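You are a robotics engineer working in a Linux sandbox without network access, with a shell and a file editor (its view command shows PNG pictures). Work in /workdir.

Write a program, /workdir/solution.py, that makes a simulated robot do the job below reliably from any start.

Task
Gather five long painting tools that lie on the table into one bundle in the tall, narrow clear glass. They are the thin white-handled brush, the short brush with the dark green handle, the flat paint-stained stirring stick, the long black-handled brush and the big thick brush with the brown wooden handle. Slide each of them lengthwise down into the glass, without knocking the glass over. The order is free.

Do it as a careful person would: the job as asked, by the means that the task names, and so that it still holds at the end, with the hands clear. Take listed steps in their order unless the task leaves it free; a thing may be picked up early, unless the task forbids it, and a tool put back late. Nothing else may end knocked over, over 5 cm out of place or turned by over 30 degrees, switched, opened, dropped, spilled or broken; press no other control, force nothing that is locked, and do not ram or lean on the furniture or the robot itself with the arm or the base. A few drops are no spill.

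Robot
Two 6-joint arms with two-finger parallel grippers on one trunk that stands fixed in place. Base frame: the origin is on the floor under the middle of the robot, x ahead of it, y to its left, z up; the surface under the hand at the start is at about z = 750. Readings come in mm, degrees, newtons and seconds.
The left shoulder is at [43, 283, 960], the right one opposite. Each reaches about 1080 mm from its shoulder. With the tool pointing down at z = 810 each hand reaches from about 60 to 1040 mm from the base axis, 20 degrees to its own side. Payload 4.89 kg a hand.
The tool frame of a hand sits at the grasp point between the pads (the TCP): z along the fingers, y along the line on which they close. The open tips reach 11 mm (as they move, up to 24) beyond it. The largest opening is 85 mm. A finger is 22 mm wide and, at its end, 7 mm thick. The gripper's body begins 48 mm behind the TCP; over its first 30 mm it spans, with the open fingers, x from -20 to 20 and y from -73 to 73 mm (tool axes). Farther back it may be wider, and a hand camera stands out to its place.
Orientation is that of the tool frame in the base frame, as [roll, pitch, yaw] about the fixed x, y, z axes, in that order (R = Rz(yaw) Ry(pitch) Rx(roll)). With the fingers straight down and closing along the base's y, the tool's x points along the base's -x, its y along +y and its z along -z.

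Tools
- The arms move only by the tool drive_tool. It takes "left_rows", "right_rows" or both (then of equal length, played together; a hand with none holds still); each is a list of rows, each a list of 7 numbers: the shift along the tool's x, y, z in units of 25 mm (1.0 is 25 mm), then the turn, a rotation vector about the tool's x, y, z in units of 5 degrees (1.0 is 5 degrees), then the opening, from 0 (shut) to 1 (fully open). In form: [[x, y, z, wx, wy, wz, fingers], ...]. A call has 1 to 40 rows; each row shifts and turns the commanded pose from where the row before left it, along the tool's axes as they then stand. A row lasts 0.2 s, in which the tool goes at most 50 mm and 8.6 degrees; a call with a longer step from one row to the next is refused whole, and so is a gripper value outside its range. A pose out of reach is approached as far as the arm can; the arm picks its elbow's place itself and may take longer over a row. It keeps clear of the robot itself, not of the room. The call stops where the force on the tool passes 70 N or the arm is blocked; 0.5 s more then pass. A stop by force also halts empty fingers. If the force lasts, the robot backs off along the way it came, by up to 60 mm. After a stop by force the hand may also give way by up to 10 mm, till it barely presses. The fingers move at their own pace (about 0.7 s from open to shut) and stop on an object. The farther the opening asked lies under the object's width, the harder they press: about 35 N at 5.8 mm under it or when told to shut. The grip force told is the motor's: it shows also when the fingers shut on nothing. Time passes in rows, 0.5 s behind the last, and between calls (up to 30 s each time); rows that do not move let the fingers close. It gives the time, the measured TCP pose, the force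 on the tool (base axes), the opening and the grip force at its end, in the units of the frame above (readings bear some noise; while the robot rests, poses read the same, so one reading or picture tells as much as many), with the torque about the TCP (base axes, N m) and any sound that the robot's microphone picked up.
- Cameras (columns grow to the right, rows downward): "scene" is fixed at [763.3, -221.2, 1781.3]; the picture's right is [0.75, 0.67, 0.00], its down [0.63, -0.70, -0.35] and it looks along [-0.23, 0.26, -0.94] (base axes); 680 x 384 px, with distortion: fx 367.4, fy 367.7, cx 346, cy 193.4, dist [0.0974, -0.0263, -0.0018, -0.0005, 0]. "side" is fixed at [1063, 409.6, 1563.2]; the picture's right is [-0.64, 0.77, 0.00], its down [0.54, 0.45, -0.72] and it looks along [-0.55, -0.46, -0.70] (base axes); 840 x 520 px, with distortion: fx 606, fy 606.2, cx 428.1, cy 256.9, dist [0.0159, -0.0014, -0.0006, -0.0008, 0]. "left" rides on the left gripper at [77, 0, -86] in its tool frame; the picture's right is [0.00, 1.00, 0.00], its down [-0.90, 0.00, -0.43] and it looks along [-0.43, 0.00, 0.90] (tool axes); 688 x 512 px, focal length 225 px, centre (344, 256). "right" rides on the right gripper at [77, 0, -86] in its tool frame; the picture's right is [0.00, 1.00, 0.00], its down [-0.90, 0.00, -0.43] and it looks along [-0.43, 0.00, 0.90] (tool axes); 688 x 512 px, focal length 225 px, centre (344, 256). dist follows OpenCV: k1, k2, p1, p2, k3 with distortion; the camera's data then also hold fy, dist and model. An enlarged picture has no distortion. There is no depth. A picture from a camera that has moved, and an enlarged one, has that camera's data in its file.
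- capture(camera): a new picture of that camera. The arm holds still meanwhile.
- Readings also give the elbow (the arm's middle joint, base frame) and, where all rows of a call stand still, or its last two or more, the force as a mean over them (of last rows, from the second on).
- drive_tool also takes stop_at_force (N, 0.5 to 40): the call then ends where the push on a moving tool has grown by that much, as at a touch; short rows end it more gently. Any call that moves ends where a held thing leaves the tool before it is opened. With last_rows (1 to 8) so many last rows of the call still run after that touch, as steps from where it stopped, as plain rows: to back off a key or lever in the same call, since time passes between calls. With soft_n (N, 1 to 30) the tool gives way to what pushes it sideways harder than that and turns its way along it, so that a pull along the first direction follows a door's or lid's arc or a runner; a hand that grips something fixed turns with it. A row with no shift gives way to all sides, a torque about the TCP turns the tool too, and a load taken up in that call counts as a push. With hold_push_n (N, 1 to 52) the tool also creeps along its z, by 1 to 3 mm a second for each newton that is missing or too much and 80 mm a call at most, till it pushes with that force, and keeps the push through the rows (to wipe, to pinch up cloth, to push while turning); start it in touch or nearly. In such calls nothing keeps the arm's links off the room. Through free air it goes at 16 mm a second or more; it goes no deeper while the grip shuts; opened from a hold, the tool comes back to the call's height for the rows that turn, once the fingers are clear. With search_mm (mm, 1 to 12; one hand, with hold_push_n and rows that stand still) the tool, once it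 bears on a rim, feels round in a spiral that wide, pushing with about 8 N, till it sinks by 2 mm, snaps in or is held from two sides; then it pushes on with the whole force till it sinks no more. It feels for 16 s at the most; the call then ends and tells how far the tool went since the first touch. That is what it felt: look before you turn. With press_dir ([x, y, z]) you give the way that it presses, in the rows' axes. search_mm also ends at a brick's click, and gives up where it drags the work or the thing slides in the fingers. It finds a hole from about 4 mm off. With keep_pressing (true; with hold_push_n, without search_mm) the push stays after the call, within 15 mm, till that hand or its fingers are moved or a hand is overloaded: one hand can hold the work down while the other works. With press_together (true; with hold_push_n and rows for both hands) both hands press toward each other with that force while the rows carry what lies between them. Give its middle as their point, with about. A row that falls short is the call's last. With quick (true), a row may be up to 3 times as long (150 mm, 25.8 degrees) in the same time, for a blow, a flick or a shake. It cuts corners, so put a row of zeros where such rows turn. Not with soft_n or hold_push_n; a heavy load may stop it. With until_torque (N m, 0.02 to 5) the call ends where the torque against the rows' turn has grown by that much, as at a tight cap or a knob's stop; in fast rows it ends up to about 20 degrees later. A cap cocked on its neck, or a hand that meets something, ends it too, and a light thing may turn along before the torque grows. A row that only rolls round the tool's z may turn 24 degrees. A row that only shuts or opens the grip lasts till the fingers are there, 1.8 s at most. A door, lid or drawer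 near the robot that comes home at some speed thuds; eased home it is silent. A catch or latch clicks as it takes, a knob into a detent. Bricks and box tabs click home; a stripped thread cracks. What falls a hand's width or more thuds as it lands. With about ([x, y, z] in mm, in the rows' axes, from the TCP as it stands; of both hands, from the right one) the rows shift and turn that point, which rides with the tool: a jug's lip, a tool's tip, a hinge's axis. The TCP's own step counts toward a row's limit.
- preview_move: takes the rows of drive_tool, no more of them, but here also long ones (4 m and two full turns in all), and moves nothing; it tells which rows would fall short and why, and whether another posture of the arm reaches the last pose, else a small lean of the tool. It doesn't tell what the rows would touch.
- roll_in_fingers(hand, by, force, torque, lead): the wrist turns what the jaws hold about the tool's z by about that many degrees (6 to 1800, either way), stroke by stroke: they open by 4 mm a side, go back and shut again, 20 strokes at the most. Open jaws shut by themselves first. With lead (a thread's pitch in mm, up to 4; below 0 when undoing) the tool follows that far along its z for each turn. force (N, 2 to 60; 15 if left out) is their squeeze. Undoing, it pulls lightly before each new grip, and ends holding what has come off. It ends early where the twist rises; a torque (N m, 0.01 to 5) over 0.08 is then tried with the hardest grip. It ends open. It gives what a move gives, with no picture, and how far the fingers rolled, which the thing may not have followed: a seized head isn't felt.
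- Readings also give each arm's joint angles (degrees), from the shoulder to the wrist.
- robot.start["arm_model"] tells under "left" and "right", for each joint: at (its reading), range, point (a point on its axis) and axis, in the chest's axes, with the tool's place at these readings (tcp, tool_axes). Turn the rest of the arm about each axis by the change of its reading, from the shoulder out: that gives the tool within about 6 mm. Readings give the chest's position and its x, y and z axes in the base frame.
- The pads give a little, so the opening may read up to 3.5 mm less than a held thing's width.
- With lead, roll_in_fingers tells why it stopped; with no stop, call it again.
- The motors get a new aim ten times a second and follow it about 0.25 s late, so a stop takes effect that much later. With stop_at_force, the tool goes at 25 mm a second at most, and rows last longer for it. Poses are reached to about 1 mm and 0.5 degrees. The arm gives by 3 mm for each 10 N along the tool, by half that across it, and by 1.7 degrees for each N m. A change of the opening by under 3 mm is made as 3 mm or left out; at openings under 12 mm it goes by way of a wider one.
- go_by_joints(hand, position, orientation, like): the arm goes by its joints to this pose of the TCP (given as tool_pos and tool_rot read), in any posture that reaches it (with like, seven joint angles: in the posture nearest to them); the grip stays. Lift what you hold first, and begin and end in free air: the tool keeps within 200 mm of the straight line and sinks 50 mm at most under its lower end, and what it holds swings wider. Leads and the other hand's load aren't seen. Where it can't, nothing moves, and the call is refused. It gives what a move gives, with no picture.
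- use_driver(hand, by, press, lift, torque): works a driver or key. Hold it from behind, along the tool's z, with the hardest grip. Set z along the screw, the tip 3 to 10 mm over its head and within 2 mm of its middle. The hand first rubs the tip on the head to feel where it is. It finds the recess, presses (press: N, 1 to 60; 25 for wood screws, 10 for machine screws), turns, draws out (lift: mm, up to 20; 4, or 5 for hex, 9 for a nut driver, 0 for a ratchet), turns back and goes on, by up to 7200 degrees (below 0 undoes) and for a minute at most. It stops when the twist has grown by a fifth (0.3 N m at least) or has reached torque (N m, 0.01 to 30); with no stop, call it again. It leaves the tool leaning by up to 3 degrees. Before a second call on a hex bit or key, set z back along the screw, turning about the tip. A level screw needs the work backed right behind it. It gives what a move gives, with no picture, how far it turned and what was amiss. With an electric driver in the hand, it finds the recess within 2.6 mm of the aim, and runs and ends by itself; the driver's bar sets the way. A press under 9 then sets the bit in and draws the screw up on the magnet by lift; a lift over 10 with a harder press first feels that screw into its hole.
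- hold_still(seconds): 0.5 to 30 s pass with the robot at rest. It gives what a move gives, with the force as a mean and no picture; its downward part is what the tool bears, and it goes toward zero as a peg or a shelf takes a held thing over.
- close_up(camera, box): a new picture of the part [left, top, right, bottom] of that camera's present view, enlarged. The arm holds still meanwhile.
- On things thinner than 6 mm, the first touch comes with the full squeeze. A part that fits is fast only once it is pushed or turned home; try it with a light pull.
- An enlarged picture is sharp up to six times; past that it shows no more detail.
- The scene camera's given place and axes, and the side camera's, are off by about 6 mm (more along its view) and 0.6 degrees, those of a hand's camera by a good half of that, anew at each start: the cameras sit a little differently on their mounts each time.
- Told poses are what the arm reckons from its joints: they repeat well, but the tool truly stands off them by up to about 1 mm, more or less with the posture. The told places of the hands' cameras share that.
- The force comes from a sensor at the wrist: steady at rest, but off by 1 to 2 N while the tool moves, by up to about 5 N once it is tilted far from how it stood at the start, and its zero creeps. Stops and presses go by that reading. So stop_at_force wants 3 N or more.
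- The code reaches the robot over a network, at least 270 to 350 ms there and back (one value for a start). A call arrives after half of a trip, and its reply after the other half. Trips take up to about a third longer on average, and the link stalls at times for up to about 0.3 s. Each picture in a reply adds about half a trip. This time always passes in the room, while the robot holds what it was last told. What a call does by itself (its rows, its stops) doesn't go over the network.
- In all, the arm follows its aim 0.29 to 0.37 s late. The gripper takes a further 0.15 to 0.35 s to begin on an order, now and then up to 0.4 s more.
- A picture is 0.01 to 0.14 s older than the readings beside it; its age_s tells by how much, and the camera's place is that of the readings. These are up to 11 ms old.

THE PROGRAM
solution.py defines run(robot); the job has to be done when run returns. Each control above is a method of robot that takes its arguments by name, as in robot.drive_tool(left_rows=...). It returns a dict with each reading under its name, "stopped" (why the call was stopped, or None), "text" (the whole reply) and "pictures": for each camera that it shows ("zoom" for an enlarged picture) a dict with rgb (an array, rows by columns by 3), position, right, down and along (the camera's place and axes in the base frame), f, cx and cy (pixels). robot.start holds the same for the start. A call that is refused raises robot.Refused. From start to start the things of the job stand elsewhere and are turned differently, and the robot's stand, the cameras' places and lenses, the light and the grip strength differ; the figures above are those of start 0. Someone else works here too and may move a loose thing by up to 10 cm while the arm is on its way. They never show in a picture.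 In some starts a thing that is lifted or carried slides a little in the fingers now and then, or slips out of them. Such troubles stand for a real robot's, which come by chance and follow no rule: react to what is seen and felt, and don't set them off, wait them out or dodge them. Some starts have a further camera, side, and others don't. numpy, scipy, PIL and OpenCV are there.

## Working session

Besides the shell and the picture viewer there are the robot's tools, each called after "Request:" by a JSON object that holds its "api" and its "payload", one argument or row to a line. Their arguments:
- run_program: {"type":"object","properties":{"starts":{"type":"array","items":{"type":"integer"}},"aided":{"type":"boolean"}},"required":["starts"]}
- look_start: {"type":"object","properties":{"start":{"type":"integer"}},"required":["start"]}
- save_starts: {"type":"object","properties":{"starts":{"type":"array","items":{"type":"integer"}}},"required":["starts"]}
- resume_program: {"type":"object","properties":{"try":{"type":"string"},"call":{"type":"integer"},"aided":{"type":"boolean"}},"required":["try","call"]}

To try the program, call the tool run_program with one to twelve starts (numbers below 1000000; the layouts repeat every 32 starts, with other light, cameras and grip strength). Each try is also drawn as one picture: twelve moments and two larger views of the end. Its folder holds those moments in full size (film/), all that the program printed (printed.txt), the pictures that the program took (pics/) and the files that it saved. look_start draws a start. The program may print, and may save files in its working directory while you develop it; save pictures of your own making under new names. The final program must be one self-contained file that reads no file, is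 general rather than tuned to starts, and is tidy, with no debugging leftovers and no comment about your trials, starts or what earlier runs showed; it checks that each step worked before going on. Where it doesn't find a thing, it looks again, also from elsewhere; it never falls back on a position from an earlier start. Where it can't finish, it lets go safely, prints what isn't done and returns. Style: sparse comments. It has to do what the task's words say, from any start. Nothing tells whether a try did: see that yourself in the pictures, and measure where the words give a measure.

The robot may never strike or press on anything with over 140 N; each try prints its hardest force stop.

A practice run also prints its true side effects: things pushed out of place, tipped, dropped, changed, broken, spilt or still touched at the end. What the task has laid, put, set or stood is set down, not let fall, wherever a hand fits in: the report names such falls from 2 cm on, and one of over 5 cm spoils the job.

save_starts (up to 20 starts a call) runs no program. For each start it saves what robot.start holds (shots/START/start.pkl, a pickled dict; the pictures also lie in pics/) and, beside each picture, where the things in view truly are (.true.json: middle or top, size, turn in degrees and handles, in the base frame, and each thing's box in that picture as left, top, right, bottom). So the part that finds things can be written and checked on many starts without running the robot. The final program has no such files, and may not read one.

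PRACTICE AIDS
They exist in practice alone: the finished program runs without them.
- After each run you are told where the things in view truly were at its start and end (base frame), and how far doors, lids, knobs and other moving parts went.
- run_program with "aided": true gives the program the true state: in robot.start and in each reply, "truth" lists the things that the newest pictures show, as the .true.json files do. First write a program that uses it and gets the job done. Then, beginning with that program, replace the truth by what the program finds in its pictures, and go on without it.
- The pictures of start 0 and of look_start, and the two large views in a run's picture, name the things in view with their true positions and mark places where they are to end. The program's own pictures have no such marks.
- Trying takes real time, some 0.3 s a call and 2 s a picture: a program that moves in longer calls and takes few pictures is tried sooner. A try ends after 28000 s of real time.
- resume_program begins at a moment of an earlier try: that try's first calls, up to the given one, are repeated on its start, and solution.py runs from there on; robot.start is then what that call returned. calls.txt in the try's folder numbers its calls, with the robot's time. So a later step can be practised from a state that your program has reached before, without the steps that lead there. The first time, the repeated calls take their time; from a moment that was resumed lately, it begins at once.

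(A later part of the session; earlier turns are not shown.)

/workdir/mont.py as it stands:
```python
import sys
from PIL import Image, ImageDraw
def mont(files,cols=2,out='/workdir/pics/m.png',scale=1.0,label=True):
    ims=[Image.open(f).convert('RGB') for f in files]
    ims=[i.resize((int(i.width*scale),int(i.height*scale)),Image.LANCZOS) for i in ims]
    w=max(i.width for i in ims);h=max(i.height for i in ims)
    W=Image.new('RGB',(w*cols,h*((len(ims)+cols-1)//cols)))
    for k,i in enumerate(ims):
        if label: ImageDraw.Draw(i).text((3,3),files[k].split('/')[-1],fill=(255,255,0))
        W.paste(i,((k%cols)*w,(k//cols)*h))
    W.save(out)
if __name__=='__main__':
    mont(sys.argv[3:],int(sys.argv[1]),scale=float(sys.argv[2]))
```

Request:
{"api": "run_program", "payload": {
  "starts": [0,2,3,6,11,13,15,18,20,22,23,27]
}}

```text
start 0: the program ran to its end; ended at 26 s after 18 calls; force stops 0; side effects: none; picture: runs/007_start0/film.png
truly, at the start (base frame, mm): white brush middle [730.0, -176.0, 753.0], turned -21.0 degrees; tall glass middle [693.0, 91.0, 825.0], turned 68.0 degrees; green brush middle [720.0, -203.0, 753.0], turned -13.0 degrees; stirring stick middle [605.0, 248.0, 752.0], turned -168.0 degrees; art brush middle [465.0, 77.0, 755.0], turned 147.0 degrees; big wooden brush middle [614.0, -45.0, 756.0], turned -168.0 degrees; folded kitchen paper middle [437.0, -174.0, 761.0], its own corners [[478.0, -328.0, 751.0], [502.0, -54.0, 750.0], [362.0, -23.0, 750.0], [377.0, -289.0, 751.0]], 100% lying open; used kitchen paper middle [608.0, -277.0, 751.0], its own corners [[498.0, -338.0, 750.0], [703.0, -395.0, 750.0], [719.0, -195.0, 758.0], [531.0, -128.0, 750.0]], 100% lying open
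truly, at the end (base frame, mm): white brush middle [730.0, -176.0, 753.0], turned -21.0 degrees; tall glass middle [693.0, 91.0, 825.0], turned 68.0 degrees; green brush middle [720.0, -203.0, 753.0], turned -13.0 degrees; stirring stick middle [605.0, 248.0, 752.0], turned -168.0 degrees; art brush middle [465.0, 77.0, 755.0], turned 147.0 degrees; big wooden brush middle [614.0, -45.0, 756.0], turned -168.0 degrees; orange paint pump middle [944.0, 275.0, 988.0], slid to -0.0 (shut 0.0, open 13.0)
truly, parts that move: orange paint pump slides from 0 (shut) to 13 (open) mm: -0 at the start, -0 to -0 on the way, -0 at the end; green paint pump slides from 0 (shut) to 13 (open) mm: -0 at the start, -0 to -0 on the way, -0 at the end; yellow paint pump slides from 0 (shut) to 13 (open) mm: -0 at the start, -0 to -0 on the way, -0 at the end; red paint pump slides from 0 (shut) to 13 (open) mm: -0 at the start, -0 to -0 on the way, -0 at the end
q [ 7. -3. 91. 88. 90.  7.] [  9.  12.  85.  97.  90. -51.]
2.6 left jmove 8 [-0.1  0.4 -0.3] None [9.4, 12.1, 0.0, 85.2, 97.3, 90.0, -50.7] 85.1
4.0 left pos [ 608.3  193.4 1083.9] err [-0.2  0.1 -0.1] [ 0.  -0.  -0.1] F [-0.1, 0.1, -0.1] w 85.1 0.1 None []
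q [  9.  12.  85.  97.  90. -51.] [ 1.  6. 73. 79. 90. 91.]
9.3 left jmove 19 [-0.6  0.1  0.3] None [1.0, 6.3, 0.0, 72.9, 79.3, 90.2, 90.9] 85.1
10.7 left pos [ 589.7  276.7 1213.9] err [-0.3 -0.3 -0.1] [ 0.2 -0.1 -0.2] F [-0.4, 0.1, 0.3] w 85.1 0.0 None []
q [ 6. -4. 91. 88. 90.  6.] [ 22.  21.  73.  94.  90. -38.]
15.4 right jmove 8 [0.4 0.3 0.1] None [22.2, 21.6, 0.0, 72.6, 94.0, 90.3, -38.0] 85.1
16.8 right pos [ 608.8  -53.3 1084.3] err [0.3 0.  0.3] [-0.2  0.   0.1] F [-0.5, 0.6, -0.1] w 85.1 0.1 None []
q [ 22.  21.  73.  94.  90. -38.] [ 15.  14.  64.  78.  90. 105.]
22.2 right jmove 19 [-0.1  0.3  0.5] None [15.2, 14.0, 0.0, 63.6, 77.6, 89.9, 105.2] 85.1
23.7 right pos [ 589.9 -136.7 1214.5] err [-0.1  0.3  0.5] [ 0.1 -0.  -0. ] F [-0.5, 0.7, -1.0] w 85.1 0.0 None []

start 2: the program ran to its end; ended at 24 s after 18 calls; force stops 0; side effects: none; picture: runs/007_start2/film.png
truly, at the start (base frame, mm): white brush middle [730.0, -126.0, 753.0], turned -21.0 degrees; tall glass middle [454.0, 134.0, 825.0], turned 29.0 degrees; green brush middle [720.0, -153.0, 753.0], turned -13.0 degrees; stirring stick middle [601.0, 277.0, 752.0], turned 32.0 degrees; art brush middle [414.0, 394.0, 755.0], turned 34.0 degrees; big wooden brush middle [719.0, 132.0, 756.0], turned -88.0 degrees; orange paint pump middle [944.0, 325.0, 988.0], slid to -0.0 (shut 0.0, open 13.0); folded kitchen paper middle [438.0, -124.0, 762.0], its own corners [[478.0, -278.0, 751.0], [502.0, -4.0, 750.0], [364.0, 27.0, 750.0], [377.0, -239.0, 750.0]], 100% lying open
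truly, at the end (base frame, mm): white brush middle [730.0, -126.0, 753.0], turned -21.0 degrees; tall glass middle [454.0, 134.0, 825.0], turned 29.0 degrees; green brush middle [720.0, -153.0, 753.0], turned -13.0 degrees; stirring stick middle [601.0, 277.0, 752.0], turned 32.0 degrees; art brush middle [414.0, 394.0, 755.0], turned 34.0 degrees; big wooden brush middle [719.0, 132.0, 756.0], turned -88.0 degrees; orange paint pump middle [944.0, 325.0, 988.0], slid to -0.0 (shut 0.0, open 13.0)
truly, parts that move: orange paint pump slides from 0 (shut) to 13 (open) mm: -0 at the start, -0 to -0 on the way, -0 at the end; green paint pump slides from 0 (shut) to 13 (open) mm: -0 at the start, -0 to -0 on the way, -0 at the end; yellow paint pump slides from 0 (shut) to 13 (open) mm: -0 at the start, -0 to -0 on the way, -0 at the end; red paint pump slides from 0 (shut) to 13 (open) mm: -0 at the start, -0 to -0 on the way, -0 at the end
q [-0. -1. 95. 94. 90. -0.] [  9.  12.  85.  97.  90. -51.]
2.5 left jmove 8 [ 0.1 -0.5  0.3] None [9.5, 12.3, 0.0, 84.9, 97.0, 90.1, -50.8] 85.2
3.8 left pos [ 608.6  193.2 1084.3] err [ 0.1 -0.1  0.3] [ 0.   0.1 -0.1] F [-0.3, 0.3, 0.7] w 85.2 0.1 None []
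q [  9.  12.  85.  97.  90. -51.] [ 1.  6. 73. 79. 90. 91.]
9.0 left jmove 19 [0.2 0.  0.4] None [0.9, 6.3, 0.0, 72.9, 79.3, 89.9, 90.8] 85.2
10.3 left pos [ 590.2  277.  1214.2] err [0.2 0.  0.2] [-0.1 -0.2 -0.3] F [0.1, 0.2, -0.1] w 85.2 0.1 None []
q [23.  0. 83. 83. 90. 23.] [ 22.  21.  73.  94.  90. -38.]
14.7 right jmove 8 [-0.4  0.1 -0.1] None [22.0, 21.4, 0.0, 73.0, 94.4, 89.8, -38.4] 85.2
16.0 right pos [ 608.   -53.5 1084. ] err [-0.5 -0.2  0. ] [ 0.2 -0.   0.2] F [0.3, 0.4, 0.5] w 85.2 0.0 None []
q [ 22.  21.  73.  94.  90. -38.] [ 15.  14.  64.  78.  90. 105.]
21.2 right jmove 19 [-0.1 -0.2  0.7] None [15.2, 13.7, 0.0, 64.0, 78.1, 90.0, 105.1] 85.2
22.5 right pos [ 590.1 -137.  1214.3] err [0.1 0.  0.3] [ 0.1 -0.3  0.2] F [0.5, 0.8, -0.3] w 85.2 0.1 None []

start 3: the program ran to its end; ended at 25 s after 18 calls; force stops 0; side effects: none; picture: runs/007_start3/film.png
truly, at the start (base frame, mm): white brush middle [730.0, -176.0, 753.0], turned -21.0 degrees; tall glass middle [817.0, 111.0, 825.0], turned 0.0 degrees; green brush middle [720.0, -203.0, 753.0], turned -13.0 degrees; stirring stick middle [321.0, 197.0, 752.0], turned -160.0 degrees; art brush middle [496.0, 288.0, 755.0], turned 140.0 degrees; big wooden brush middle [779.0, -29.0, 756.0], turned -33.0 degrees; used kitchen paper middle [608.0, -277.0, 751.0], its own corners [[498.0, -338.0, 750.0], [703.0, -395.0, 750.0], [719.0, -195.0, 758.0], [531.0, -128.0, 750.0]], 100% lying open; folded kitchen paper middle [438.0, -174.0, 762.0], its own corners [[478.0, -328.0, 751.0], [502.0, -54.0, 750.0], [364.0, -23.0, 750.0], [377.0, -289.0, 750.0]], 100% lying open
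truly, at the end (base frame, mm): white brush middle [730.0, -176.0, 753.0], turned -21.0 degrees; tall glass middle [817.0, 111.0, 825.0], turned 0.0 degrees; green brush middle [720.0, -203.0, 753.0], turned -13.0 degrees; stirring stick middle [321.0, 197.0, 752.0], turned -160.0 degrees; art brush middle [496.0, 288.0, 755.0], turned 140.0 degrees; big wooden brush middle [779.0, -29.0, 756.0], turned -33.0 degrees; orange paint pump middle [944.0, 275.0, 988.0], slid to -0.0 (shut 0.0, open 13.0)
truly, parts that move: orange paint pump slides from 0 (shut) to 13 (open) mm: -0 at the start, -0 to -0 on the way, -0 at the end; green paint pump slides from 0 (shut) to 13 (open) mm: -0 at the start, -0 to -0 on the way, -0 at the end; yellow paint pump slides from 0 (shut) to 13 (open) mm: -0 at the start, -0 to -0 on the way, -0 at the end; red paint pump slides from 0 (shut) to 13 (open) mm: -0 at the start, -0 to -0 on the way, -0 at the end
q [  2.  -8. 101.  94.  90.   2.] [  9.  12.  85.  97.  90. -51.]
2.5 left jmove 8 [ 0.  -0.5  0. ] None [9.5, 12.4, 0.0, 84.8, 96.8, 90.2, -50.4] 85.2
3.7 left pos [ 608.3  193.3 1083.9] err [-0.2 -0.  -0.1] [0.1 0.2 0.2] F [-0.4, -0.3, 0.4] w 85.2 0.0 None []
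q [  9.  12.  85.  97.  90. -51.] [ 1.  6. 73. 79. 90. 91.]
9.0 left jmove 19 [-0.3  0.2 -0.4] None [0.9, 6.1, 0.0, 73.2, 79.5, 89.8, 91.0] 85.2
10.3 left pos [ 589.7  277.2 1213.6] err [-0.3  0.2 -0.4] [-0.1 -0.2  0. ] F [-0.2, -0.5, 0.1] w 85.2 0.1 None []
q [ 8.  9. 83. 92. 90.  8.] [ 22.  21.  73.  94.  90. -38.]
14.7 right jmove 8 [0.1 0.4 0. ] None [22.0, 21.6, 0.0, 72.6, 94.0, 89.9, -38.2] 85.2
16.0 right pos [ 608.6  -53.3 1084.3] err [0.1 0.  0.3] [0.2 0.3 0. ] F [0.0, 0.1, -0.3] w 85.2 0.1 None []
q [ 22.  21.  73.  94.  90. -38.] [ 15.  14.  64.  78.  90. 105.]
21.2 right jmove 19 [-0.2  0.2  0.3] None [15.1, 14.0, 0.0, 63.6, 77.6, 89.8, 105.1] 85.2
22.5 right pos [ 589.9 -136.7 1214.2] err [-0.1  0.3  0.2] [0.2 0.1 0.2] F [1.2, 0.5, 0.1] w 85.2 0.1 None []

start 6: the program ran to its end; ended at 25 s after 18 calls; force stops 0; side effects: none; picture: runs/007_start6/film.png
truly, at the start (base frame, mm): white brush middle [680.0, -226.0, 753.0], turned -21.0 degrees; tall glass middle [563.0, -48.0, 825.0], turned 67.0 degrees; green brush middle [670.0, -253.0, 753.0], turned -13.0 degrees; stirring stick middle [346.0, 161.0, 752.0], turned 121.0 degrees; art brush middle [351.0, 307.0, 755.0], turned -31.0 degrees; big wooden brush middle [550.0, 62.0, 756.0], turned 23.0 degrees; orange paint pump middle [894.0, 225.0, 988.0], slid to -0.0 (shut 0.0, open 13.0); folded kitchen paper middle [388.0, -224.0, 762.0], its own corners [[428.0, -378.0, 751.0], [452.0, -104.0, 750.0], [314.0, -73.0, 750.0], [327.0, -339.0, 750.0]], 100% lying open
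truly, at the end (base frame, mm): white brush middle [680.0, -226.0, 753.0], turned -21.0 degrees; tall glass middle [563.0, -48.0, 825.0], turned 67.0 degrees; green brush middle [670.0, -253.0, 753.0], turned -13.0 degrees; stirring stick middle [346.0, 161.0, 752.0], turned 121.0 degrees; art brush middle [351.0, 307.0, 755.0], turned -31.0 degrees; big wooden brush middle [550.0, 62.0, 756.0], turned 23.0 degrees; orange paint pump middle [894.0, 225.0, 988.0], slid to -0.0 (shut 0.0, open 13.0); yellow paint pump middle [954.0, -45.0, 988.0], slid to -0.0 (shut 0.0, open 13.0); green paint pump middle [924.0, 90.0, 988.0], slid to -0.0 (shut 0.0, open 13.0)
truly, parts that move: orange paint pump slides from 0 (shut) to 13 (open) mm: -0 at the start, -0 to -0 on the way, -0 at the end; green paint pump slides from 0 (shut) to 13 (open) mm: -0 at the start, -0 to -0 on the way, -0 at the end; yellow paint pump slides from 0 (shut) to 13 (open) mm: -0 at the start, -0 to -0 on the way, -0 at the end; red paint pump slides from 0 (shut) to 13 (open) mm: -0 at the start, -0 to -0 on the way, -0 at the end
q [11.  2. 81. 83. 90. 11.] [  9.  12.  85.  97.  90. -51.]
2.5 left jmove 8 [0.3 0.2 0. ] None [9.4, 12.3, 0.0, 84.9, 97.0, 90.1, -50.4] 85.3
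3.8 left pos [ 608.7  193.4 1084.2] err [0.2 0.1 0.2] [0.2 0.1 0.3] F [0.1, 0.2, 0.6] w 85.3 0.1 None []
q [  9.  12.  85.  97.  90. -51.] [ 1.  6. 73. 79. 90. 91.]
9.1 left jmove 19 [-0.3  0.3  0. ] None [1.0, 6.2, 0.0, 73.0, 79.4, 90.0, 91.0] 85.3
10.4 left pos [ 589.7  277.1 1214. ] err [-0.3  0.1  0. ] [-0.  -0.2  0. ] F [0.7, -0.3, -0.1] w 85.3 0.1 None []
q [10.  0. 83. 83. 90. 10.] [ 22.  21.  73.  94.  90. -38.]
15.1 right jmove 8 [ 0.3  0.6 -0.1] None [22.0, 21.4, 0.0, 72.9, 94.4, 89.8, -38.1] 85.3
16.5 right pos [ 608.7  -53.  1084.1] err [0.2 0.3 0.1] [ 0.3 -0.1  0. ] F [0.2, -0.3, -0.1] w 85.3 0.1 None []
q [ 22.  21.  73.  94.  90. -38.] [ 15.  14.  64.  78.  90. 105.]
21.8 right jmove 19 [-0.1  0.1  0.2] None [15.3, 13.9, 0.0, 63.7, 77.7, 90.2, 105.4] 85.3
23.1 right pos [ 589.8 -136.7 1214.1] err [-0.2  0.3  0.1] [-0.2 -0.1  0. ] F [-0.1, 0.0, 0.1] w 85.3 0.2 None []

start 11: the program ran to its end; ended at 25 s after 18 calls; force stops 0; side effects: none; picture: runs/007_start11/film.png
truly, at the start (base frame, mm): white brush middle [680.0, -226.0, 753.0], turned -21.0 degrees; tall glass middle [496.0, 123.0, 825.0], turned 97.0 degrees; green brush middle [670.0, -253.0, 753.0], turned -13.0 degrees; stirring stick middle [657.0, -51.0, 752.0], turned 76.0 degrees; art brush middle [304.0, 98.0, 755.0], turned 47.0 degrees; big wooden brush middle [514.0, -8.0, 756.0], turned -25.0 degrees; orange paint pump middle [894.0, 225.0, 988.0], slid to -0.0 (shut 0.0, open 13.0); used kitchen paper middle [558.0, -327.0, 751.0], its own corners [[448.0, -388.0, 750.0], [653.0, -445.0, 750.0], [669.0, -245.0, 758.0], [481.0, -178.0, 750.0]], 100% lying open; red paint pump middle [984.0, -180.0, 988.0], slid to -0.0 (shut 0.0, open 13.0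); green paint pump middle [924.0, 90.0, 988.0], slid to -0.0 (shut 0.0, open 13.0); yellow paint pump middle [954.0, -45.0, 988.0], slid to -0.0 (shut 0.0, open 13.0); folded kitchen paper middle [388.0, -224.0, 762.0], its own corners [[428.0, -378.0, 751.0], [452.0, -104.0, 750.0], [314.0, -73.0, 750.0], [327.0, -339.0, 750.0]], 100% lying open
truly, at the end (base frame, mm): white brush middle [680.0, -226.0, 753.0], turned -21.0 degrees; tall glass middle [496.0, 123.0, 825.0], turned 97.0 degrees; green brush middle [670.0, -253.0, 753.0], turned -13.0 degrees; stirring stick middle [657.0, -51.0, 752.0], turned 76.0 degrees; art brush middle [304.0, 98.0, 755.0], turned 47.0 degrees; big wooden brush middle [514.0, -8.0, 756.0], turned -25.0 degrees; orange paint pump middle [894.0, 225.0, 988.0], slid to -0.0 (shut 0.0, open 13.0); yellow paint pump middle [954.0, -45.0, 988.0], slid to -0.0 (shut 0.0, open 13.0); green paint pump middle [924.0, 90.0, 988.0], slid to -0.0 (shut 0.0, open 13.0)
truly, parts that move: orange paint pump slides from 0 (shut) to 13 (open) mm: -0 at the start, -0 to -0 on the way, -0 at the end; red paint pump slides from 0 (shut) to 13 (open) mm: -0 at the start, -0 to -0 on the way, -0 at the end; green paint pump slides from 0 (shut) to 13 (open) mm: -0 at the start, -0 to -0 on the way, -0 at the end; yellow paint pump slides from 0 (shut) to 13 (open) mm: -0 at the start, -0 to -0 on the way, -0 at the end
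q [17.  7. 81. 88. 90. 17.] [  9.  12.  85.  97.  90. -51.]
2.6 left jmove 8 [ 0.1 -0.1  0.2] None [9.3, 12.1, 0.0, 85.2, 97.3, 89.8, -50.5] 85.1
3.9 left pos [ 608.8  193.6 1084. ] err [0.3 0.3 0. ] [-0.1  0.   0.2] F [-0.1, 0.1, 0.0] w 85.1 0.1 None []
q [  9.  12.  85.  97.  90. -51.] [ 1.  6. 73. 79. 90. 91.]
9.2 left jmove 19 [0.3 0.4 0. ] None [1.0, 6.3, 0.0, 72.9, 79.5, 90.1, 91.1] 85.1
10.5 left pos [ 590.4  277.4 1213.8] err [ 0.4  0.4 -0.2] [ 0.2 -0.2 -0. ] F [0.1, -0.1, -0.2] w 85.1 0.0 None []
q [ 3.  9. 80. 90. 90.  3.] [ 22.  21.  73.  94.  90. -38.]
15.2 right jmove 8 [-0.3  0.1 -0.3] None [22.0, 21.5, 0.0, 72.9, 94.2, 89.9, -38.0] 85.1
16.6 right pos [ 608.2  -53.5 1083.8] err [-0.3 -0.2 -0.2] [ 0.1  0.2 -0.1] F [-0.2, -0.2, -0.1] w 85.1 0.0 None []
q [ 22.  21.  73.  94.  90. -38.] [ 15.  14.  64.  78.  90. 105.]
21.9 right jmove 19 [-0.1 -0.5 -0.4] None [15.2, 13.9, 0.0, 63.8, 77.8, 90.1, 105.0] 85.1
23.2 right pos [ 590.  -137.4 1213.6] err [ 0.  -0.4 -0.4] [ 0.  -0.1  0.2] F [-0.3, 0.0, -0.4] w 85.1 0.1 None []

start 13: the program ran to its end; ended at 26 s after 18 calls; force stops 0; side effects: none; picture: runs/007_start13/film.png
truly, at the start (base frame, mm): white brush middle [780.0, -126.0, 753.0], turned -21.0 degrees; tall glass middle [775.0, 206.0, 825.0], turned -58.0 degrees; green brush middle [770.0, -153.0, 753.0], turned -13.0 degrees; stirring stick middle [617.0, 353.0, 752.0], turned -99.0 degrees; art brush middle [385.0, 245.0, 755.0], turned -103.0 degrees; big wooden brush middle [864.0, 13.0, 756.0], turned -40.0 degrees; sponge with red paint middle [385.0, 67.0, 765.0]
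truly, at the end (base frame, mm): white brush middle [780.0, -126.0, 753.0], turned -21.0 degrees; tall glass middle [775.0, 206.0, 825.0], turned -58.0 degrees; green brush middle [770.0, -153.0, 753.0], turned -13.0 degrees; stirring stick middle [617.0, 353.0, 752.0], turned -99.0 degrees; art brush middle [385.0, 245.0, 755.0], turned -103.0 degrees; big wooden brush middle [864.0, 13.0, 756.0], turned -40.0 degrees
truly, parts that move: orange paint pump slides from 0 (shut) to 13 (open) mm: -0 at the start, -0 to -0 on the way, -0 at the end; green paint pump slides from 0 (shut) to 13 (open) mm: -0 at the start, -0 to -0 on the way, -0 at the end
q [ 1. -8. 99. 91. 90.  1.] [  9.  12.  85.  97.  90. -51.]
2.6 left jmove 8 [ 0.4 -0.9  0.1] None [9.5, 12.3, 0.0, 84.9, 97.0, 90.1, -50.8] 85.0
4.0 left pos [ 608.9  192.8 1084.3] err [ 0.4 -0.5  0.3] [0.1 0.1 0.1] F [0.4, 0.3, 0.1] w 85.0 0.0 None []
q [  9.  12.  85.  97.  90. -51.] [ 1.  6. 73. 79. 90. 91.]
9.3 left jmove 19 [ 0.  -0.4  0. ] None [0.9, 6.3, 0.0, 73.0, 79.3, 89.7, 90.8] 85.0
10.8 left pos [ 590.2  276.6 1213.8] err [ 0.2 -0.4 -0.2] [-0.3 -0.1 -0.2] F [0.0, -0.2, 0.1] w 85.0 0.1 None []
q [23.  1. 79. 79. 90. 23.] [ 22.  21.  73.  94.  90. -38.]
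15.6 right jmove 8 [ 0.  -0.1 -0.3] None [22.0, 21.6, 0.0, 72.6, 93.9, 89.9, -38.0] 85.0
16.9 right pos [ 608.3  -53.5 1083.8] err [-0.2 -0.2 -0.2] [ 0.   0.2 -0.1] F [-0.4, -0.3, 0.5] w 85.0 0.1 None []
q [ 22.  21.  73.  94.  90. -38.] [ 15.  14.  64.  78.  90. 105.]
22.3 right jmove 19 [-0.1 -0.6  0.2] None [15.2, 13.9, 0.0, 63.9, 77.9, 90.1, 104.9] 85.0
23.7 right pos [ 589.8 -137.6 1214.3] err [-0.2 -0.6  0.3] [-0.1 -0.2 -0.2] F [-0.1, 0.3, -0.2] w 85.0 0.1 None []

start 15: the program ran to its end; ended at 27 s after 18 calls; force stops 0; side effects: none; picture: runs/007_start15/film.png
truly, at the start (base frame, mm): white brush middle [730.0, -126.0, 753.0], turned -21.0 degrees; tall glass middle [842.0, 193.0, 825.0], turned 103.0 degrees; green brush middle [720.0, -153.0, 753.0], turned -13.0 degrees; stirring stick middle [746.0, 359.0, 752.0], turned 84.0 degrees; art brush middle [311.0, 257.0, 755.0], turned -81.0 degrees; big wooden brush middle [592.0, -27.0, 756.0], turned 179.0 degrees; folded kitchen paper middle [438.0, -124.0, 762.0], its own corners [[478.0, -278.0, 751.0], [502.0, -4.0, 750.0], [363.0, 27.0, 750.0], [377.0, -239.0, 751.0]], 100% lying open; used kitchen paper middle [608.0, -227.0, 751.0], its own corners [[498.0, -288.0, 750.0], [703.0, -345.0, 750.0], [719.0, -145.0, 758.0], [531.0, -78.0, 750.0]], 100% lying open; pleated white paper middle [317.0, -107.0, 756.0], its own corners [[341.0, -168.0, 750.0], [349.0, -80.0, 750.0], [295.0, -28.0, 750.0], [288.0, -146.0, 752.0]], 87% lying open
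truly, at the end (base frame, mm): white brush middle [730.0, -126.0, 753.0], turned -21.0 degrees; tall glass middle [842.0, 193.0, 825.0], turned 103.0 degrees; green brush middle [720.0, -153.0, 753.0], turned -13.0 degrees; stirring stick middle [746.0, 359.0, 752.0], turned 84.0 degrees; art brush middle [311.0, 257.0, 755.0], turned -81.0 degrees; big wooden brush middle [592.0, -27.0, 756.0], turned 179.0 degrees; orange paint pump middle [944.0, 325.0, 988.0], slid to -0.0 (shut 0.0, open 13.0)
truly, parts that move: orange paint pump slides from 0 (shut) to 13 (open) mm: -0 at the start, -0 to -0 on the way, -0 at the end; green paint pump slides from 0 (shut) to 13 (open) mm: -0 at the start, -0 to -0 on the way, -0 at the end; yellow paint pump slides from 0 (shut) to 13 (open) mm: -0 at the start, -0 to -0 on the way, -0 at the end; red paint pump slides from 0 (shut) to 13 (open) mm: -0 at the start, -0 to -0 on the way, -0 at the end
q [ 4. -6. 93. 87. 90.  4.] [  9.  12.  85.  97.  90. -51.]
2.6 left jmove 8 [-0.2  0.5 -0.2] None [9.4, 12.3, 0.0, 84.9, 96.9, 90.1, -50.5] 85.2
4.1 left pos [ 608.1  193.8 1084. ] err [-0.4  0.5  0. ] [0.1 0.2 0.2] F [-0.1, 0.0, 0.4] w 85.2 0.3 None []
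q [  9.  12.  85.  97.  90. -51.] [ 1.  6. 73. 79. 90. 91.]
9.5 left jmove 19 [-0.3  0.1  0.1] None [0.9, 6.3, 0.0, 72.8, 79.2, 89.9, 90.7] 85.2
10.9 left pos [ 589.9  277.1 1213.9] err [-0.1  0.1 -0.1] [-0.1  0.  -0.3] F [0.5, -0.5, -0.2] w 85.2 0.1 None []
q [12.  3. 92. 94. 90. 12.] [ 22.  21.  73.  94.  90. -38.]
15.9 right jmove 8 [ 0.2  0.3 -0.2] None [22.0, 21.4, 0.0, 72.9, 94.3, 89.9, -37.9] 85.2
17.4 right pos [ 608.7  -53.1 1083.7] err [ 0.2  0.2 -0.3] [0. 0. 0.] F [-1.0, -0.3, -0.2] w 85.2 0.0 None []
q [ 22.  21.  73.  94.  90. -38.] [ 15.  14.  64.  78.  90. 105.]
22.8 right jmove 19 [-0.4  0.1 -0.2] None [15.2, 13.7, 0.0, 64.2, 78.2, 89.8, 105.0] 85.2
24.2 right pos [ 589.5 -136.8 1213.7] err [-0.5  0.2 -0.3] [ 0.2 -0.2  0.3] F [-0.3, 0.8, 0.0] w 85.2 0.0 None []

start 18: the program ran to its end; ended at 27 s after 18 calls; force stops 0; side effects: none; picture: runs/007_start18/film.png
truly, at the start (base frame, mm): white brush middle [780.0, -126.0, 753.0], turned -21.0 degrees; tall glass middle [504.0, 104.0, 825.0], turned -22.0 degrees; green brush middle [770.0, -153.0, 753.0], turned -13.0 degrees; stirring stick middle [493.0, 325.0, 752.0], turned 95.0 degrees; art brush middle [340.0, 236.0, 755.0], turned -76.0 degrees; big wooden brush middle [851.0, 99.0, 756.0], turned -65.0 degrees; folded kitchen paper middle [488.0, -124.0, 762.0], its own corners [[528.0, -278.0, 751.0], [552.0, -4.0, 750.0], [414.0, 27.0, 750.0], [427.0, -239.0, 750.0]], 100% lying open
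truly, at the end (base frame, mm): white brush middle [780.0, -126.0, 753.0], turned -21.0 degrees; tall glass middle [504.0, 104.0, 825.0], turned -22.0 degrees; green brush middle [770.0, -153.0, 753.0], turned -13.0 degrees; stirring stick middle [493.0, 325.0, 752.0], turned 95.0 degrees; art brush middle [340.0, 236.0, 755.0], turned -76.0 degrees; big wooden brush middle [851.0, 99.0, 756.0], turned -65.0 degrees
truly, parts that move: orange paint pump slides from 0 (shut) to 13 (open) mm: -0 at the start, -0 to -0 on the way, -0 at the end; green paint pump slides from 0 (shut) to 13 (open) mm: -0 at the start, -0 to -0 on the way, -0 at the end
q [-1.  2. 83. 85. 90. -1.] [  9.  12.  85.  97.  90. -51.]
2.6 left jmove 8 [-0.3 -0.2  0. ] None [9.5, 12.2, 0.0, 84.9, 96.9, 90.0, -50.7] 85.0
4.0 left pos [ 608.2  193.3 1084.2] err [-0.3 -0.   0.2] [-0.   0.2 -0.1] F [0.1, 0.2, 0.4] w 85.0 0.0 None []
q [  9.  12.  85.  97.  90. -51.] [ 1.  6. 73. 79. 90. 91.]
9.5 left jmove 19 [ 0.3  0.5 -0.2] None [0.8, 6.3, 0.0, 72.9, 79.4, 89.8, 90.9] 85.0
11.0 left pos [ 590.3  277.4 1213.9] err [ 0.3  0.4 -0.1] [-0.2 -0.1  0. ] F [0.1, -0.6, -0.4] w 85.0 0.2 None []
q [20. -3. 83. 81. 90. 20.] [ 22.  21.  73.  94.  90. -38.]
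16.1 right jmove 8 [ 0.   0.  -0.3] None [22.1, 21.6, 0.0, 72.7, 94.0, 90.1, -38.1] 85.0
17.5 right pos [ 608.6  -53.3 1083.5] err [ 0.1  0.  -0.5] [-0.2  0.1  0. ] F [-0.6, 0.1, -0.4] w 85.0 0.1 None []
q [ 22.  21.  73.  94.  90. -38.] [ 15.  14.  64.  78.  90. 105.]
22.9 right jmove 19 [-0.4  0.3 -0.1] None [15.3, 13.8, 0.0, 64.0, 78.1, 90.1, 104.9] 85.0
24.4 right pos [ 590.1 -137.1 1213.7] err [ 0.1 -0.1 -0.3] [ 0.  -0.2  0.4] F [-0.2, 0.8, -0.7] w 85.0 0.0 None []

start 20: the program ran to its end; ended at 27 s after 18 calls; force stops 0; side effects: none; picture: runs/007_start20/film.png
truly, at the start (base frame, mm): white brush middle [780.0, -176.0, 753.0], turned -21.0 degrees; tall glass middle [684.0, 193.0, 825.0], turned 77.0 degrees; green brush middle [770.0, -203.0, 753.0], turned -13.0 degrees; stirring stick middle [674.0, 282.0, 752.0], turned -25.0 degrees; art brush middle [635.0, -16.0, 755.0], turned 111.0 degrees; big wooden brush middle [884.0, -12.0, 756.0], turned 117.0 degrees; folded kitchen paper middle [488.0, -174.0, 762.0], its own corners [[528.0, -328.0, 751.0], [552.0, -54.0, 750.0], [414.0, -23.0, 750.0], [427.0, -289.0, 750.0]], 100% lying open; pleated white paper middle [367.0, -157.0, 756.0], its own corners [[391.0, -218.0, 750.0], [399.0, -130.0, 750.0], [345.0, -78.0, 750.0], [338.0, -196.0, 752.0]], 87% lying open
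truly, at the end (base frame, mm): white brush middle [780.0, -176.0, 753.0], turned -21.0 degrees; tall glass middle [684.0, 193.0, 825.0], turned 77.0 degrees; green brush middle [770.0, -203.0, 753.0], turned -13.0 degrees; stirring stick middle [674.0, 282.0, 752.0], turned -25.0 degrees; art brush middle [635.0, -16.0, 755.0], turned 111.0 degrees; big wooden brush middle [884.0, -12.0, 756.0], turned 117.0 degrees
truly, parts that move: orange paint pump slides from 0 (shut) to 13 (open) mm: -0 at the start, -0 to -0 on the way, -0 at the end; green paint pump slides from 0 (shut) to 13 (open) mm: -0 at the start, -0 to -0 on the way, -0 at the end
q [-1. -3. 85. 82. 90. -1.] [  9.  12.  85.  97.  90. -51.]
2.5 left jmove 8 [-0.2 -0.3  0.3] None [9.5, 12.3, 0.0, 84.8, 96.8, 90.2, -50.5] 85.2
4.0 left pos [ 608.2  193.3 1084.5] err [-0.3 -0.   0.5] [0.2 0.1 0.1] F [-0.9, 0.2, -0.6] w 85.2 0.1 None []
q [  9.  12.  85.  97.  90. -51.] [ 1.  6. 73. 79. 90. 91.]
9.5 left jmove 19 [-0.7  0.2 -0.2] None [1.0, 6.1, 0.0, 73.2, 79.6, 90.1, 91.1] 85.2
10.9 left pos [ 589.4  277.1 1213.7] err [-0.6  0.1 -0.3] [ 0.1 -0.3 -0. ] F [0.1, 0.3, -1.0] w 85.2 0.2 None []
q [20. -3. 87. 84. 90. 20.] [ 22.  21.  73.  94.  90. -38.]
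16.1 right jmove 8 [-0.5  0.1  0.1] None [22.1, 21.3, 0.0, 73.2, 94.5, 90.0, -37.8] 85.2
17.5 right pos [ 608.   -53.3 1084.1] err [-0.5  0.   0.1] [-0.  -0.  -0.1] F [0.2, 0.1, -0.4] w 85.2 0.0 None []
q [ 22.  21.  73.  94.  90. -38.] [ 15.  14.  64.  78.  90. 105.]
22.9 right jmove 19 [-0.2 -0.7 -0.5] None [15.2, 14.0, 0.0, 63.8, 77.7, 90.0, 105.3] 85.2
24.3 right pos [ 589.6 -137.2 1213.5] err [-0.4 -0.2 -0.5] [ 0. -0. -0.] F [0.4, -0.3, -0.7] w 85.2 0.1 None []

start 22: the program ran to its end; ended at 25 s after 18 calls; force stops 0; side effects: none; picture: runs/007_start22/film.png
truly, at the start (base frame, mm): white brush middle [730.0, -176.0, 753.0], turned -21.0 degrees; tall glass middle [622.0, 20.0, 825.0], turned 5.0 degrees; green brush middle [720.0, -203.0, 753.0], turned -13.0 degrees; stirring stick middle [740.0, 94.0, 752.0], turned 84.0 degrees; art brush middle [495.0, 322.0, 755.0], turned -9.0 degrees; big wooden brush middle [684.0, 25.0, 756.0], turned 92.0 degrees; folded kitchen paper middle [438.0, -174.0, 762.0], its own corners [[478.0, -328.0, 751.0], [502.0, -54.0, 750.0], [364.0, -23.0, 750.0], [377.0, -289.0, 750.0]], 100% lying open; used kitchen paper middle [608.0, -277.0, 751.0], its own corners [[498.0, -338.0, 750.0], [703.0, -395.0, 750.0], [719.0, -195.0, 758.0], [531.0, -128.0, 750.0]], 100% lying open; pleated white paper middle [317.0, -157.0, 756.0], its own corners [[341.0, -218.0, 750.0], [349.0, -130.0, 750.0], [295.0, -78.0, 750.0], [288.0, -196.0, 752.0]], 87% lying open; orange paint pump middle [944.0, 275.0, 988.0], slid to -0.0 (shut 0.0, open 13.0)
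truly, at the end (base frame, mm): white brush middle [730.0, -176.0, 753.0], turned -21.0 degrees; tall glass middle [622.0, 20.0, 825.0], turned 5.0 degrees; green brush middle [720.0, -203.0, 753.0], turned -13.0 degrees; stirring stick middle [740.0, 94.0, 752.0], turned 84.0 degrees; art brush middle [495.0, 322.0, 755.0], turned -9.0 degrees; big wooden brush middle [684.0, 25.0, 756.0], turned 92.0 degrees; orange paint pump middle [944.0, 275.0, 988.0], slid to -0.0 (shut 0.0, open 13.0)
truly, parts that move: orange paint pump slides from 0 (shut) to 13 (open) mm: -0 at the start, -0 to -0 on the way, -0 at the end; green paint pump slides from 0 (shut) to 13 (open) mm: -0 at the start, -0 to -0 on the way, -0 at the end; yellow paint pump slides from 0 (shut) to 13 (open) mm: -0 at the start, -0 to -0 on the way, -0 at the end; red paint pump slides from 0 (shut) to 13 (open) mm: -0 at the start, -0 to -0 on the way, -0 at the end
q [ 1.  1. 85. 86. 90.  1.] [  9.  12.  85.  97.  90. -51.]
2.5 left jmove 8 [ 0.1 -0.2 -0.4] None [9.4, 12.3, 0.0, 84.9, 97.0, 90.0, -50.4] 85.2
3.8 left pos [ 608.6  193.4 1083.8] err [ 0.1  0.1 -0.2] [-0.   0.2  0.3] F [-0.2, 0.4, -0.1] w 85.2 0.2 None []
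q [  9.  12.  85.  97.  90. -51.] [ 1.  6. 73. 79. 90. 91.]
9.2 left jmove 19 [ 0.1  0.  -0.3] None [0.9, 6.4, 0.0, 72.8, 79.1, 89.9, 90.8] 85.2
10.5 left pos [ 589.9  277.  1213.7] err [-0.1  0.  -0.3] [-0.1  0.1 -0.2] F [-0.1, 0.3, -0.4] w 85.2 0.1 None []
q [ 6. -3. 96. 93. 90.  6.] [ 22.  21.  73.  94.  90. -38.]
15.2 right jmove 8 [-0.3  0.5  0.1] None [22.1, 21.5, 0.0, 72.8, 94.2, 89.9, -37.9] 85.2
16.6 right pos [ 608.3  -53.3 1084.1] err [-0.2  0.   0.1] [ 0.2  0.1 -0.1] F [0.9, -0.5, 0.7] w 85.2 0.0 None []
q [ 22.  21.  73.  94.  90. -38.] [ 15.  14.  64.  78.  90. 105.]
21.9 right jmove 19 [-0.4  0.   0.4] None [15.3, 14.0, 0.0, 63.5, 77.5, 90.1, 105.2] 85.2
23.2 right pos [ 589.6 -136.9 1214.3] err [-0.4  0.1  0.3] [-0.1  0.1  0.2] F [1.3, -0.1, -0.4] w 85.2 0.2 None []

start 23: the program ran to its end; ended at 25 s after 18 calls; force stops 0; side effects: none; picture: runs/007_start23/film.png
truly, at the start (base frame, mm): white brush middle [680.0, -176.0, 753.0], turned -21.0 degrees; tall glass middle [589.0, 257.0, 825.0], turned -165.0 degrees; green brush middle [670.0, -203.0, 753.0], turned -13.0 degrees; stirring stick middle [574.0, 407.0, 752.0], turned -23.0 degrees; art brush middle [277.0, 339.0, 755.0], turned -123.0 degrees; big wooden brush middle [637.0, 2.0, 756.0], turned -179.0 degrees; folded kitchen paper middle [388.0, -174.0, 762.0], its own corners [[428.0, -328.0, 751.0], [452.0, -54.0, 750.0], [314.0, -23.0, 750.0], [327.0, -289.0, 750.0]], 100% lying open; orange paint pump middle [894.0, 275.0, 988.0], slid to -0.0 (shut 0.0, open 13.0)
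truly, at the end (base frame, mm): white brush middle [680.0, -176.0, 753.0], turned -21.0 degrees; tall glass middle [589.0, 257.0, 825.0], turned -165.0 degrees; green brush middle [670.0, -203.0, 753.0], turned -13.0 degrees; stirring stick middle [574.0, 407.0, 752.0], turned -23.0 degrees; art brush middle [277.0, 339.0, 755.0], turned -123.0 degrees; big wooden brush middle [637.0, 2.0, 756.0], turned -179.0 degrees; orange paint pump middle [894.0, 275.0, 988.0], slid to -0.0 (shut 0.0, open 13.0); green paint pump middle [924.0, 140.0, 988.0], slid to -0.0 (shut 0.0, open 13.0)
truly, parts that move: orange paint pump slides from 0 (shut) to 13 (open) mm: -0 at the start, -0 to -0 on the way, -0 at the end; green paint pump slides from 0 (shut) to 13 (open) mm: -0 at the start, -0 to -0 on the way, -0 at the end; yellow paint pump slides from 0 (shut) to 13 (open) mm: -0 at the start, -0 to -0 on the way, -0 at the end; red paint pump slides from 0 (shut) to 13 (open) mm: -0 at the start, -0 to -0 on the way, -0 at the end
q [-15. -11. 101.  90.  90. -15.] [  9.  12.  85.  97.  90. -51.]
2.5 left jmove 8 [-0.5 -0.3  0.5] None [9.5, 12.2, 0.0, 84.9, 96.8, 90.0, -50.4] 85.0
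3.8 left pos [ 608.1  193.1 1084.4] err [-0.4 -0.2  0.4] [-0.1  0.2  0.3] F [0.2, 0.1, 0.5] w 85.0 0.1 None []
q [  9.  12.  85.  97.  90. -51.] [ 1.  6. 73. 79. 90. 91.]
9.2 left jmove 19 [0.4 0.3 0.3] None [0.9, 6.6, 0.0, 72.5, 78.8, 89.9, 90.8] 85.0
10.6 left pos [ 590.2  277.1 1214.1] err [0.2 0.1 0.1] [-0.1  0.2 -0.1] F [0.2, 0.1, -0.6] w 85.0 0.1 None []
q [25.  3. 84. 86. 90. 25.] [ 22.  21.  73.  94.  90. -38.]
15.2 right jmove 8 [ 0.3 -0.3  0.4] None [22.0, 21.6, 0.0, 72.6, 94.0, 89.9, -38.0] 85.0
16.5 right pos [ 608.8  -53.4 1084.2] err [ 0.3 -0.1  0.2] [ 0.1  0.1 -0.2] F [-0.2, 0.5, -0.4] w 85.0 0.0 None []
q [ 22.  21.  73.  94.  90. -38.] [ 15.  14.  64.  78.  90. 105.]
21.8 right jmove 19 [ 0.4 -0.3  0.1] None [15.2, 13.9, 0.0, 63.8, 77.9, 90.0, 104.9] 85.0
23.2 right pos [ 590.4 -137.3 1214.3] err [ 0.4 -0.3  0.3] [ 0.1 -0.2  0.2] F [-0.4, 0.3, -0.3] w 85.0 0.0 None []

start 27: the program ran to its end; ended at 27 s after 18 calls; force stops 0; side effects: none; picture: runs/007_start27/film.png
truly, at the start (base frame, mm): white brush middle [780.0, -176.0, 753.0], turned -21.0 degrees; tall glass middle [862.0, -74.0, 825.0], turned -26.0 degrees; green brush middle [770.0, -203.0, 753.0], turned -13.0 degrees; stirring stick middle [512.0, 368.0, 752.0], turned 134.0 degrees; art brush middle [541.0, 104.0, 755.0], turned 117.0 degrees; big wooden brush middle [800.0, 59.0, 756.0], turned -32.0 degrees; folded kitchen paper middle [488.0, -174.0, 762.0], its own corners [[528.0, -328.0, 751.0], [552.0, -54.0, 750.0], [414.0, -23.0, 750.0], [427.0, -289.0, 750.0]], 100% lying open; orange paint pump middle [994.0, 275.0, 988.0], slid to -0.0 (shut 0.0, open 13.0); pleated white paper middle [367.0, -157.0, 756.0], its own corners [[391.0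, -218.0, 750.0], [399.0, -130.0, 750.0], [345.0, -78.0, 750.0], [338.0, -196.0, 752.0]], 87% lying open; used kitchen paper middle [658.0, -277.0, 751.0], its own corners [[548.0, -338.0, 750.0], [753.0, -395.0, 750.0], [769.0, -195.0, 758.0], [581.0, -128.0, 750.0]], 100% lying open; green paint pump middle [1024.0, 140.0, 988.0], slid to -0.0 (shut 0.0, open 13.0)
truly, at the end (base frame, mm): white brush middle [780.0, -176.0, 753.0], turned -21.0 degrees; tall glass middle [862.0, -74.0, 825.0], turned -26.0 degrees; green brush middle [770.0, -203.0, 753.0], turned -13.0 degrees; stirring stick middle [512.0, 368.0, 752.0], turned 134.0 degrees; art brush middle [541.0, 104.0, 755.0], turned 117.0 degrees; big wooden brush middle [800.0, 59.0, 756.0], turned -32.0 degrees
truly, parts that move: orange paint pump slides from 0 (shut) to 13 (open) mm: -0 at the start, -0 to -0 on the way, -0 at the end; green paint pump slides from 0 (shut) to 13 (open) mm: -0 at the start, -0 to -0 on the way, -0 at the end
q [ 6. 10. 82. 91. 90.  6.] [  9.  12.  85.  97.  90. -51.]
2.6 left jmove 8 [-0.5 -0.4 -0.2] None [9.4, 12.1, 0.0, 85.2, 97.3, 89.8, -50.6] 85.2
4.1 left pos [ 608.1  193.1 1083.9] err [-0.4 -0.2 -0.1] [-0.2 -0.   0.1] F [0.1, -0.3, 0.5] w 85.2 0.0 None []
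q [  9.  12.  85.  97.  90. -51.] [ 1.  6. 73. 79. 90. 91.]
9.5 left jmove 19 [-0.4  0.6 -0.6] None [1.0, 6.3, 0.0, 72.9, 79.3, 90.2, 90.9] 85.2
10.9 left pos [ 589.7  277.4 1213.3] err [-0.3  0.4 -0.7] [ 0.2 -0.  -0.2] F [-1.0, -0.6, 0.2] w 85.2 0.0 None []
q [ 5. -5. 94. 89. 90.  5.] [ 22.  21.  73.  94.  90. -38.]
15.8 right jmove 8 [-0.3  0.1  0.3] None [22.1, 21.4, 0.0, 73.0, 94.4, 90.2, -37.7] 85.2
17.3 right pos [ 608.1  -53.5 1084.5] err [-0.4 -0.2  0.5] [ 0.  -0.1 -0.2] F [-0.1, 0.3, 0.0] w 85.2 0.1 None []
q [ 22.  21.  73.  94.  90. -38.] [ 15.  14.  64.  78.  90. 105.]
22.8 right jmove 19 [-0.2 -0.2  0.2] None [15.1, 13.8, 0.0, 64.0, 78.0, 89.9, 105.0] 85.2
24.2 right pos [ 589.9 -137.1 1214. ] err [-0.1 -0.1  0. ] [ 0.1 -0.2  0.2] F [0.0, 0.6, 0.2] w 85.2 0.2 None []
```

```bash
cd /workdir; ls runs; ls runs/*_start22/pics/*.png; python3 mont.py 4 0.75 $(ls runs/*_start22/pics/*zoom.png)
```

```text
003_start0
004_start0
005_start0
006_start0
007_start0
007_start11
007_start13
007_start15
007_start18
007_start2
007_start20
007_start22
007_start23
007_start27
007_start3
007_start6
runs/007_start22/pics/000_left.png
runs/007_start22/pics/000_right.png
runs/007_start22/pics/000_scene.png
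runs/007_start22/pics/000_side.png
runs/007_start22/pics/003_zoom.png
runs/007_start22/pics/007_zoom.png
runs/007_start22/pics/008_zoom.png
runs/007_start22/pics/009_zoom.png
runs/007_start22/pics/010_zoom.png
runs/007_start22/pics/014_zoom.png
runs/007_start22/pics/018_zoom.png
runs/007_start22/pics/019_zoom.png
runs/007_start22/pics/020_zoom.png
runs/007_start22/pics/021_zoom.png
```

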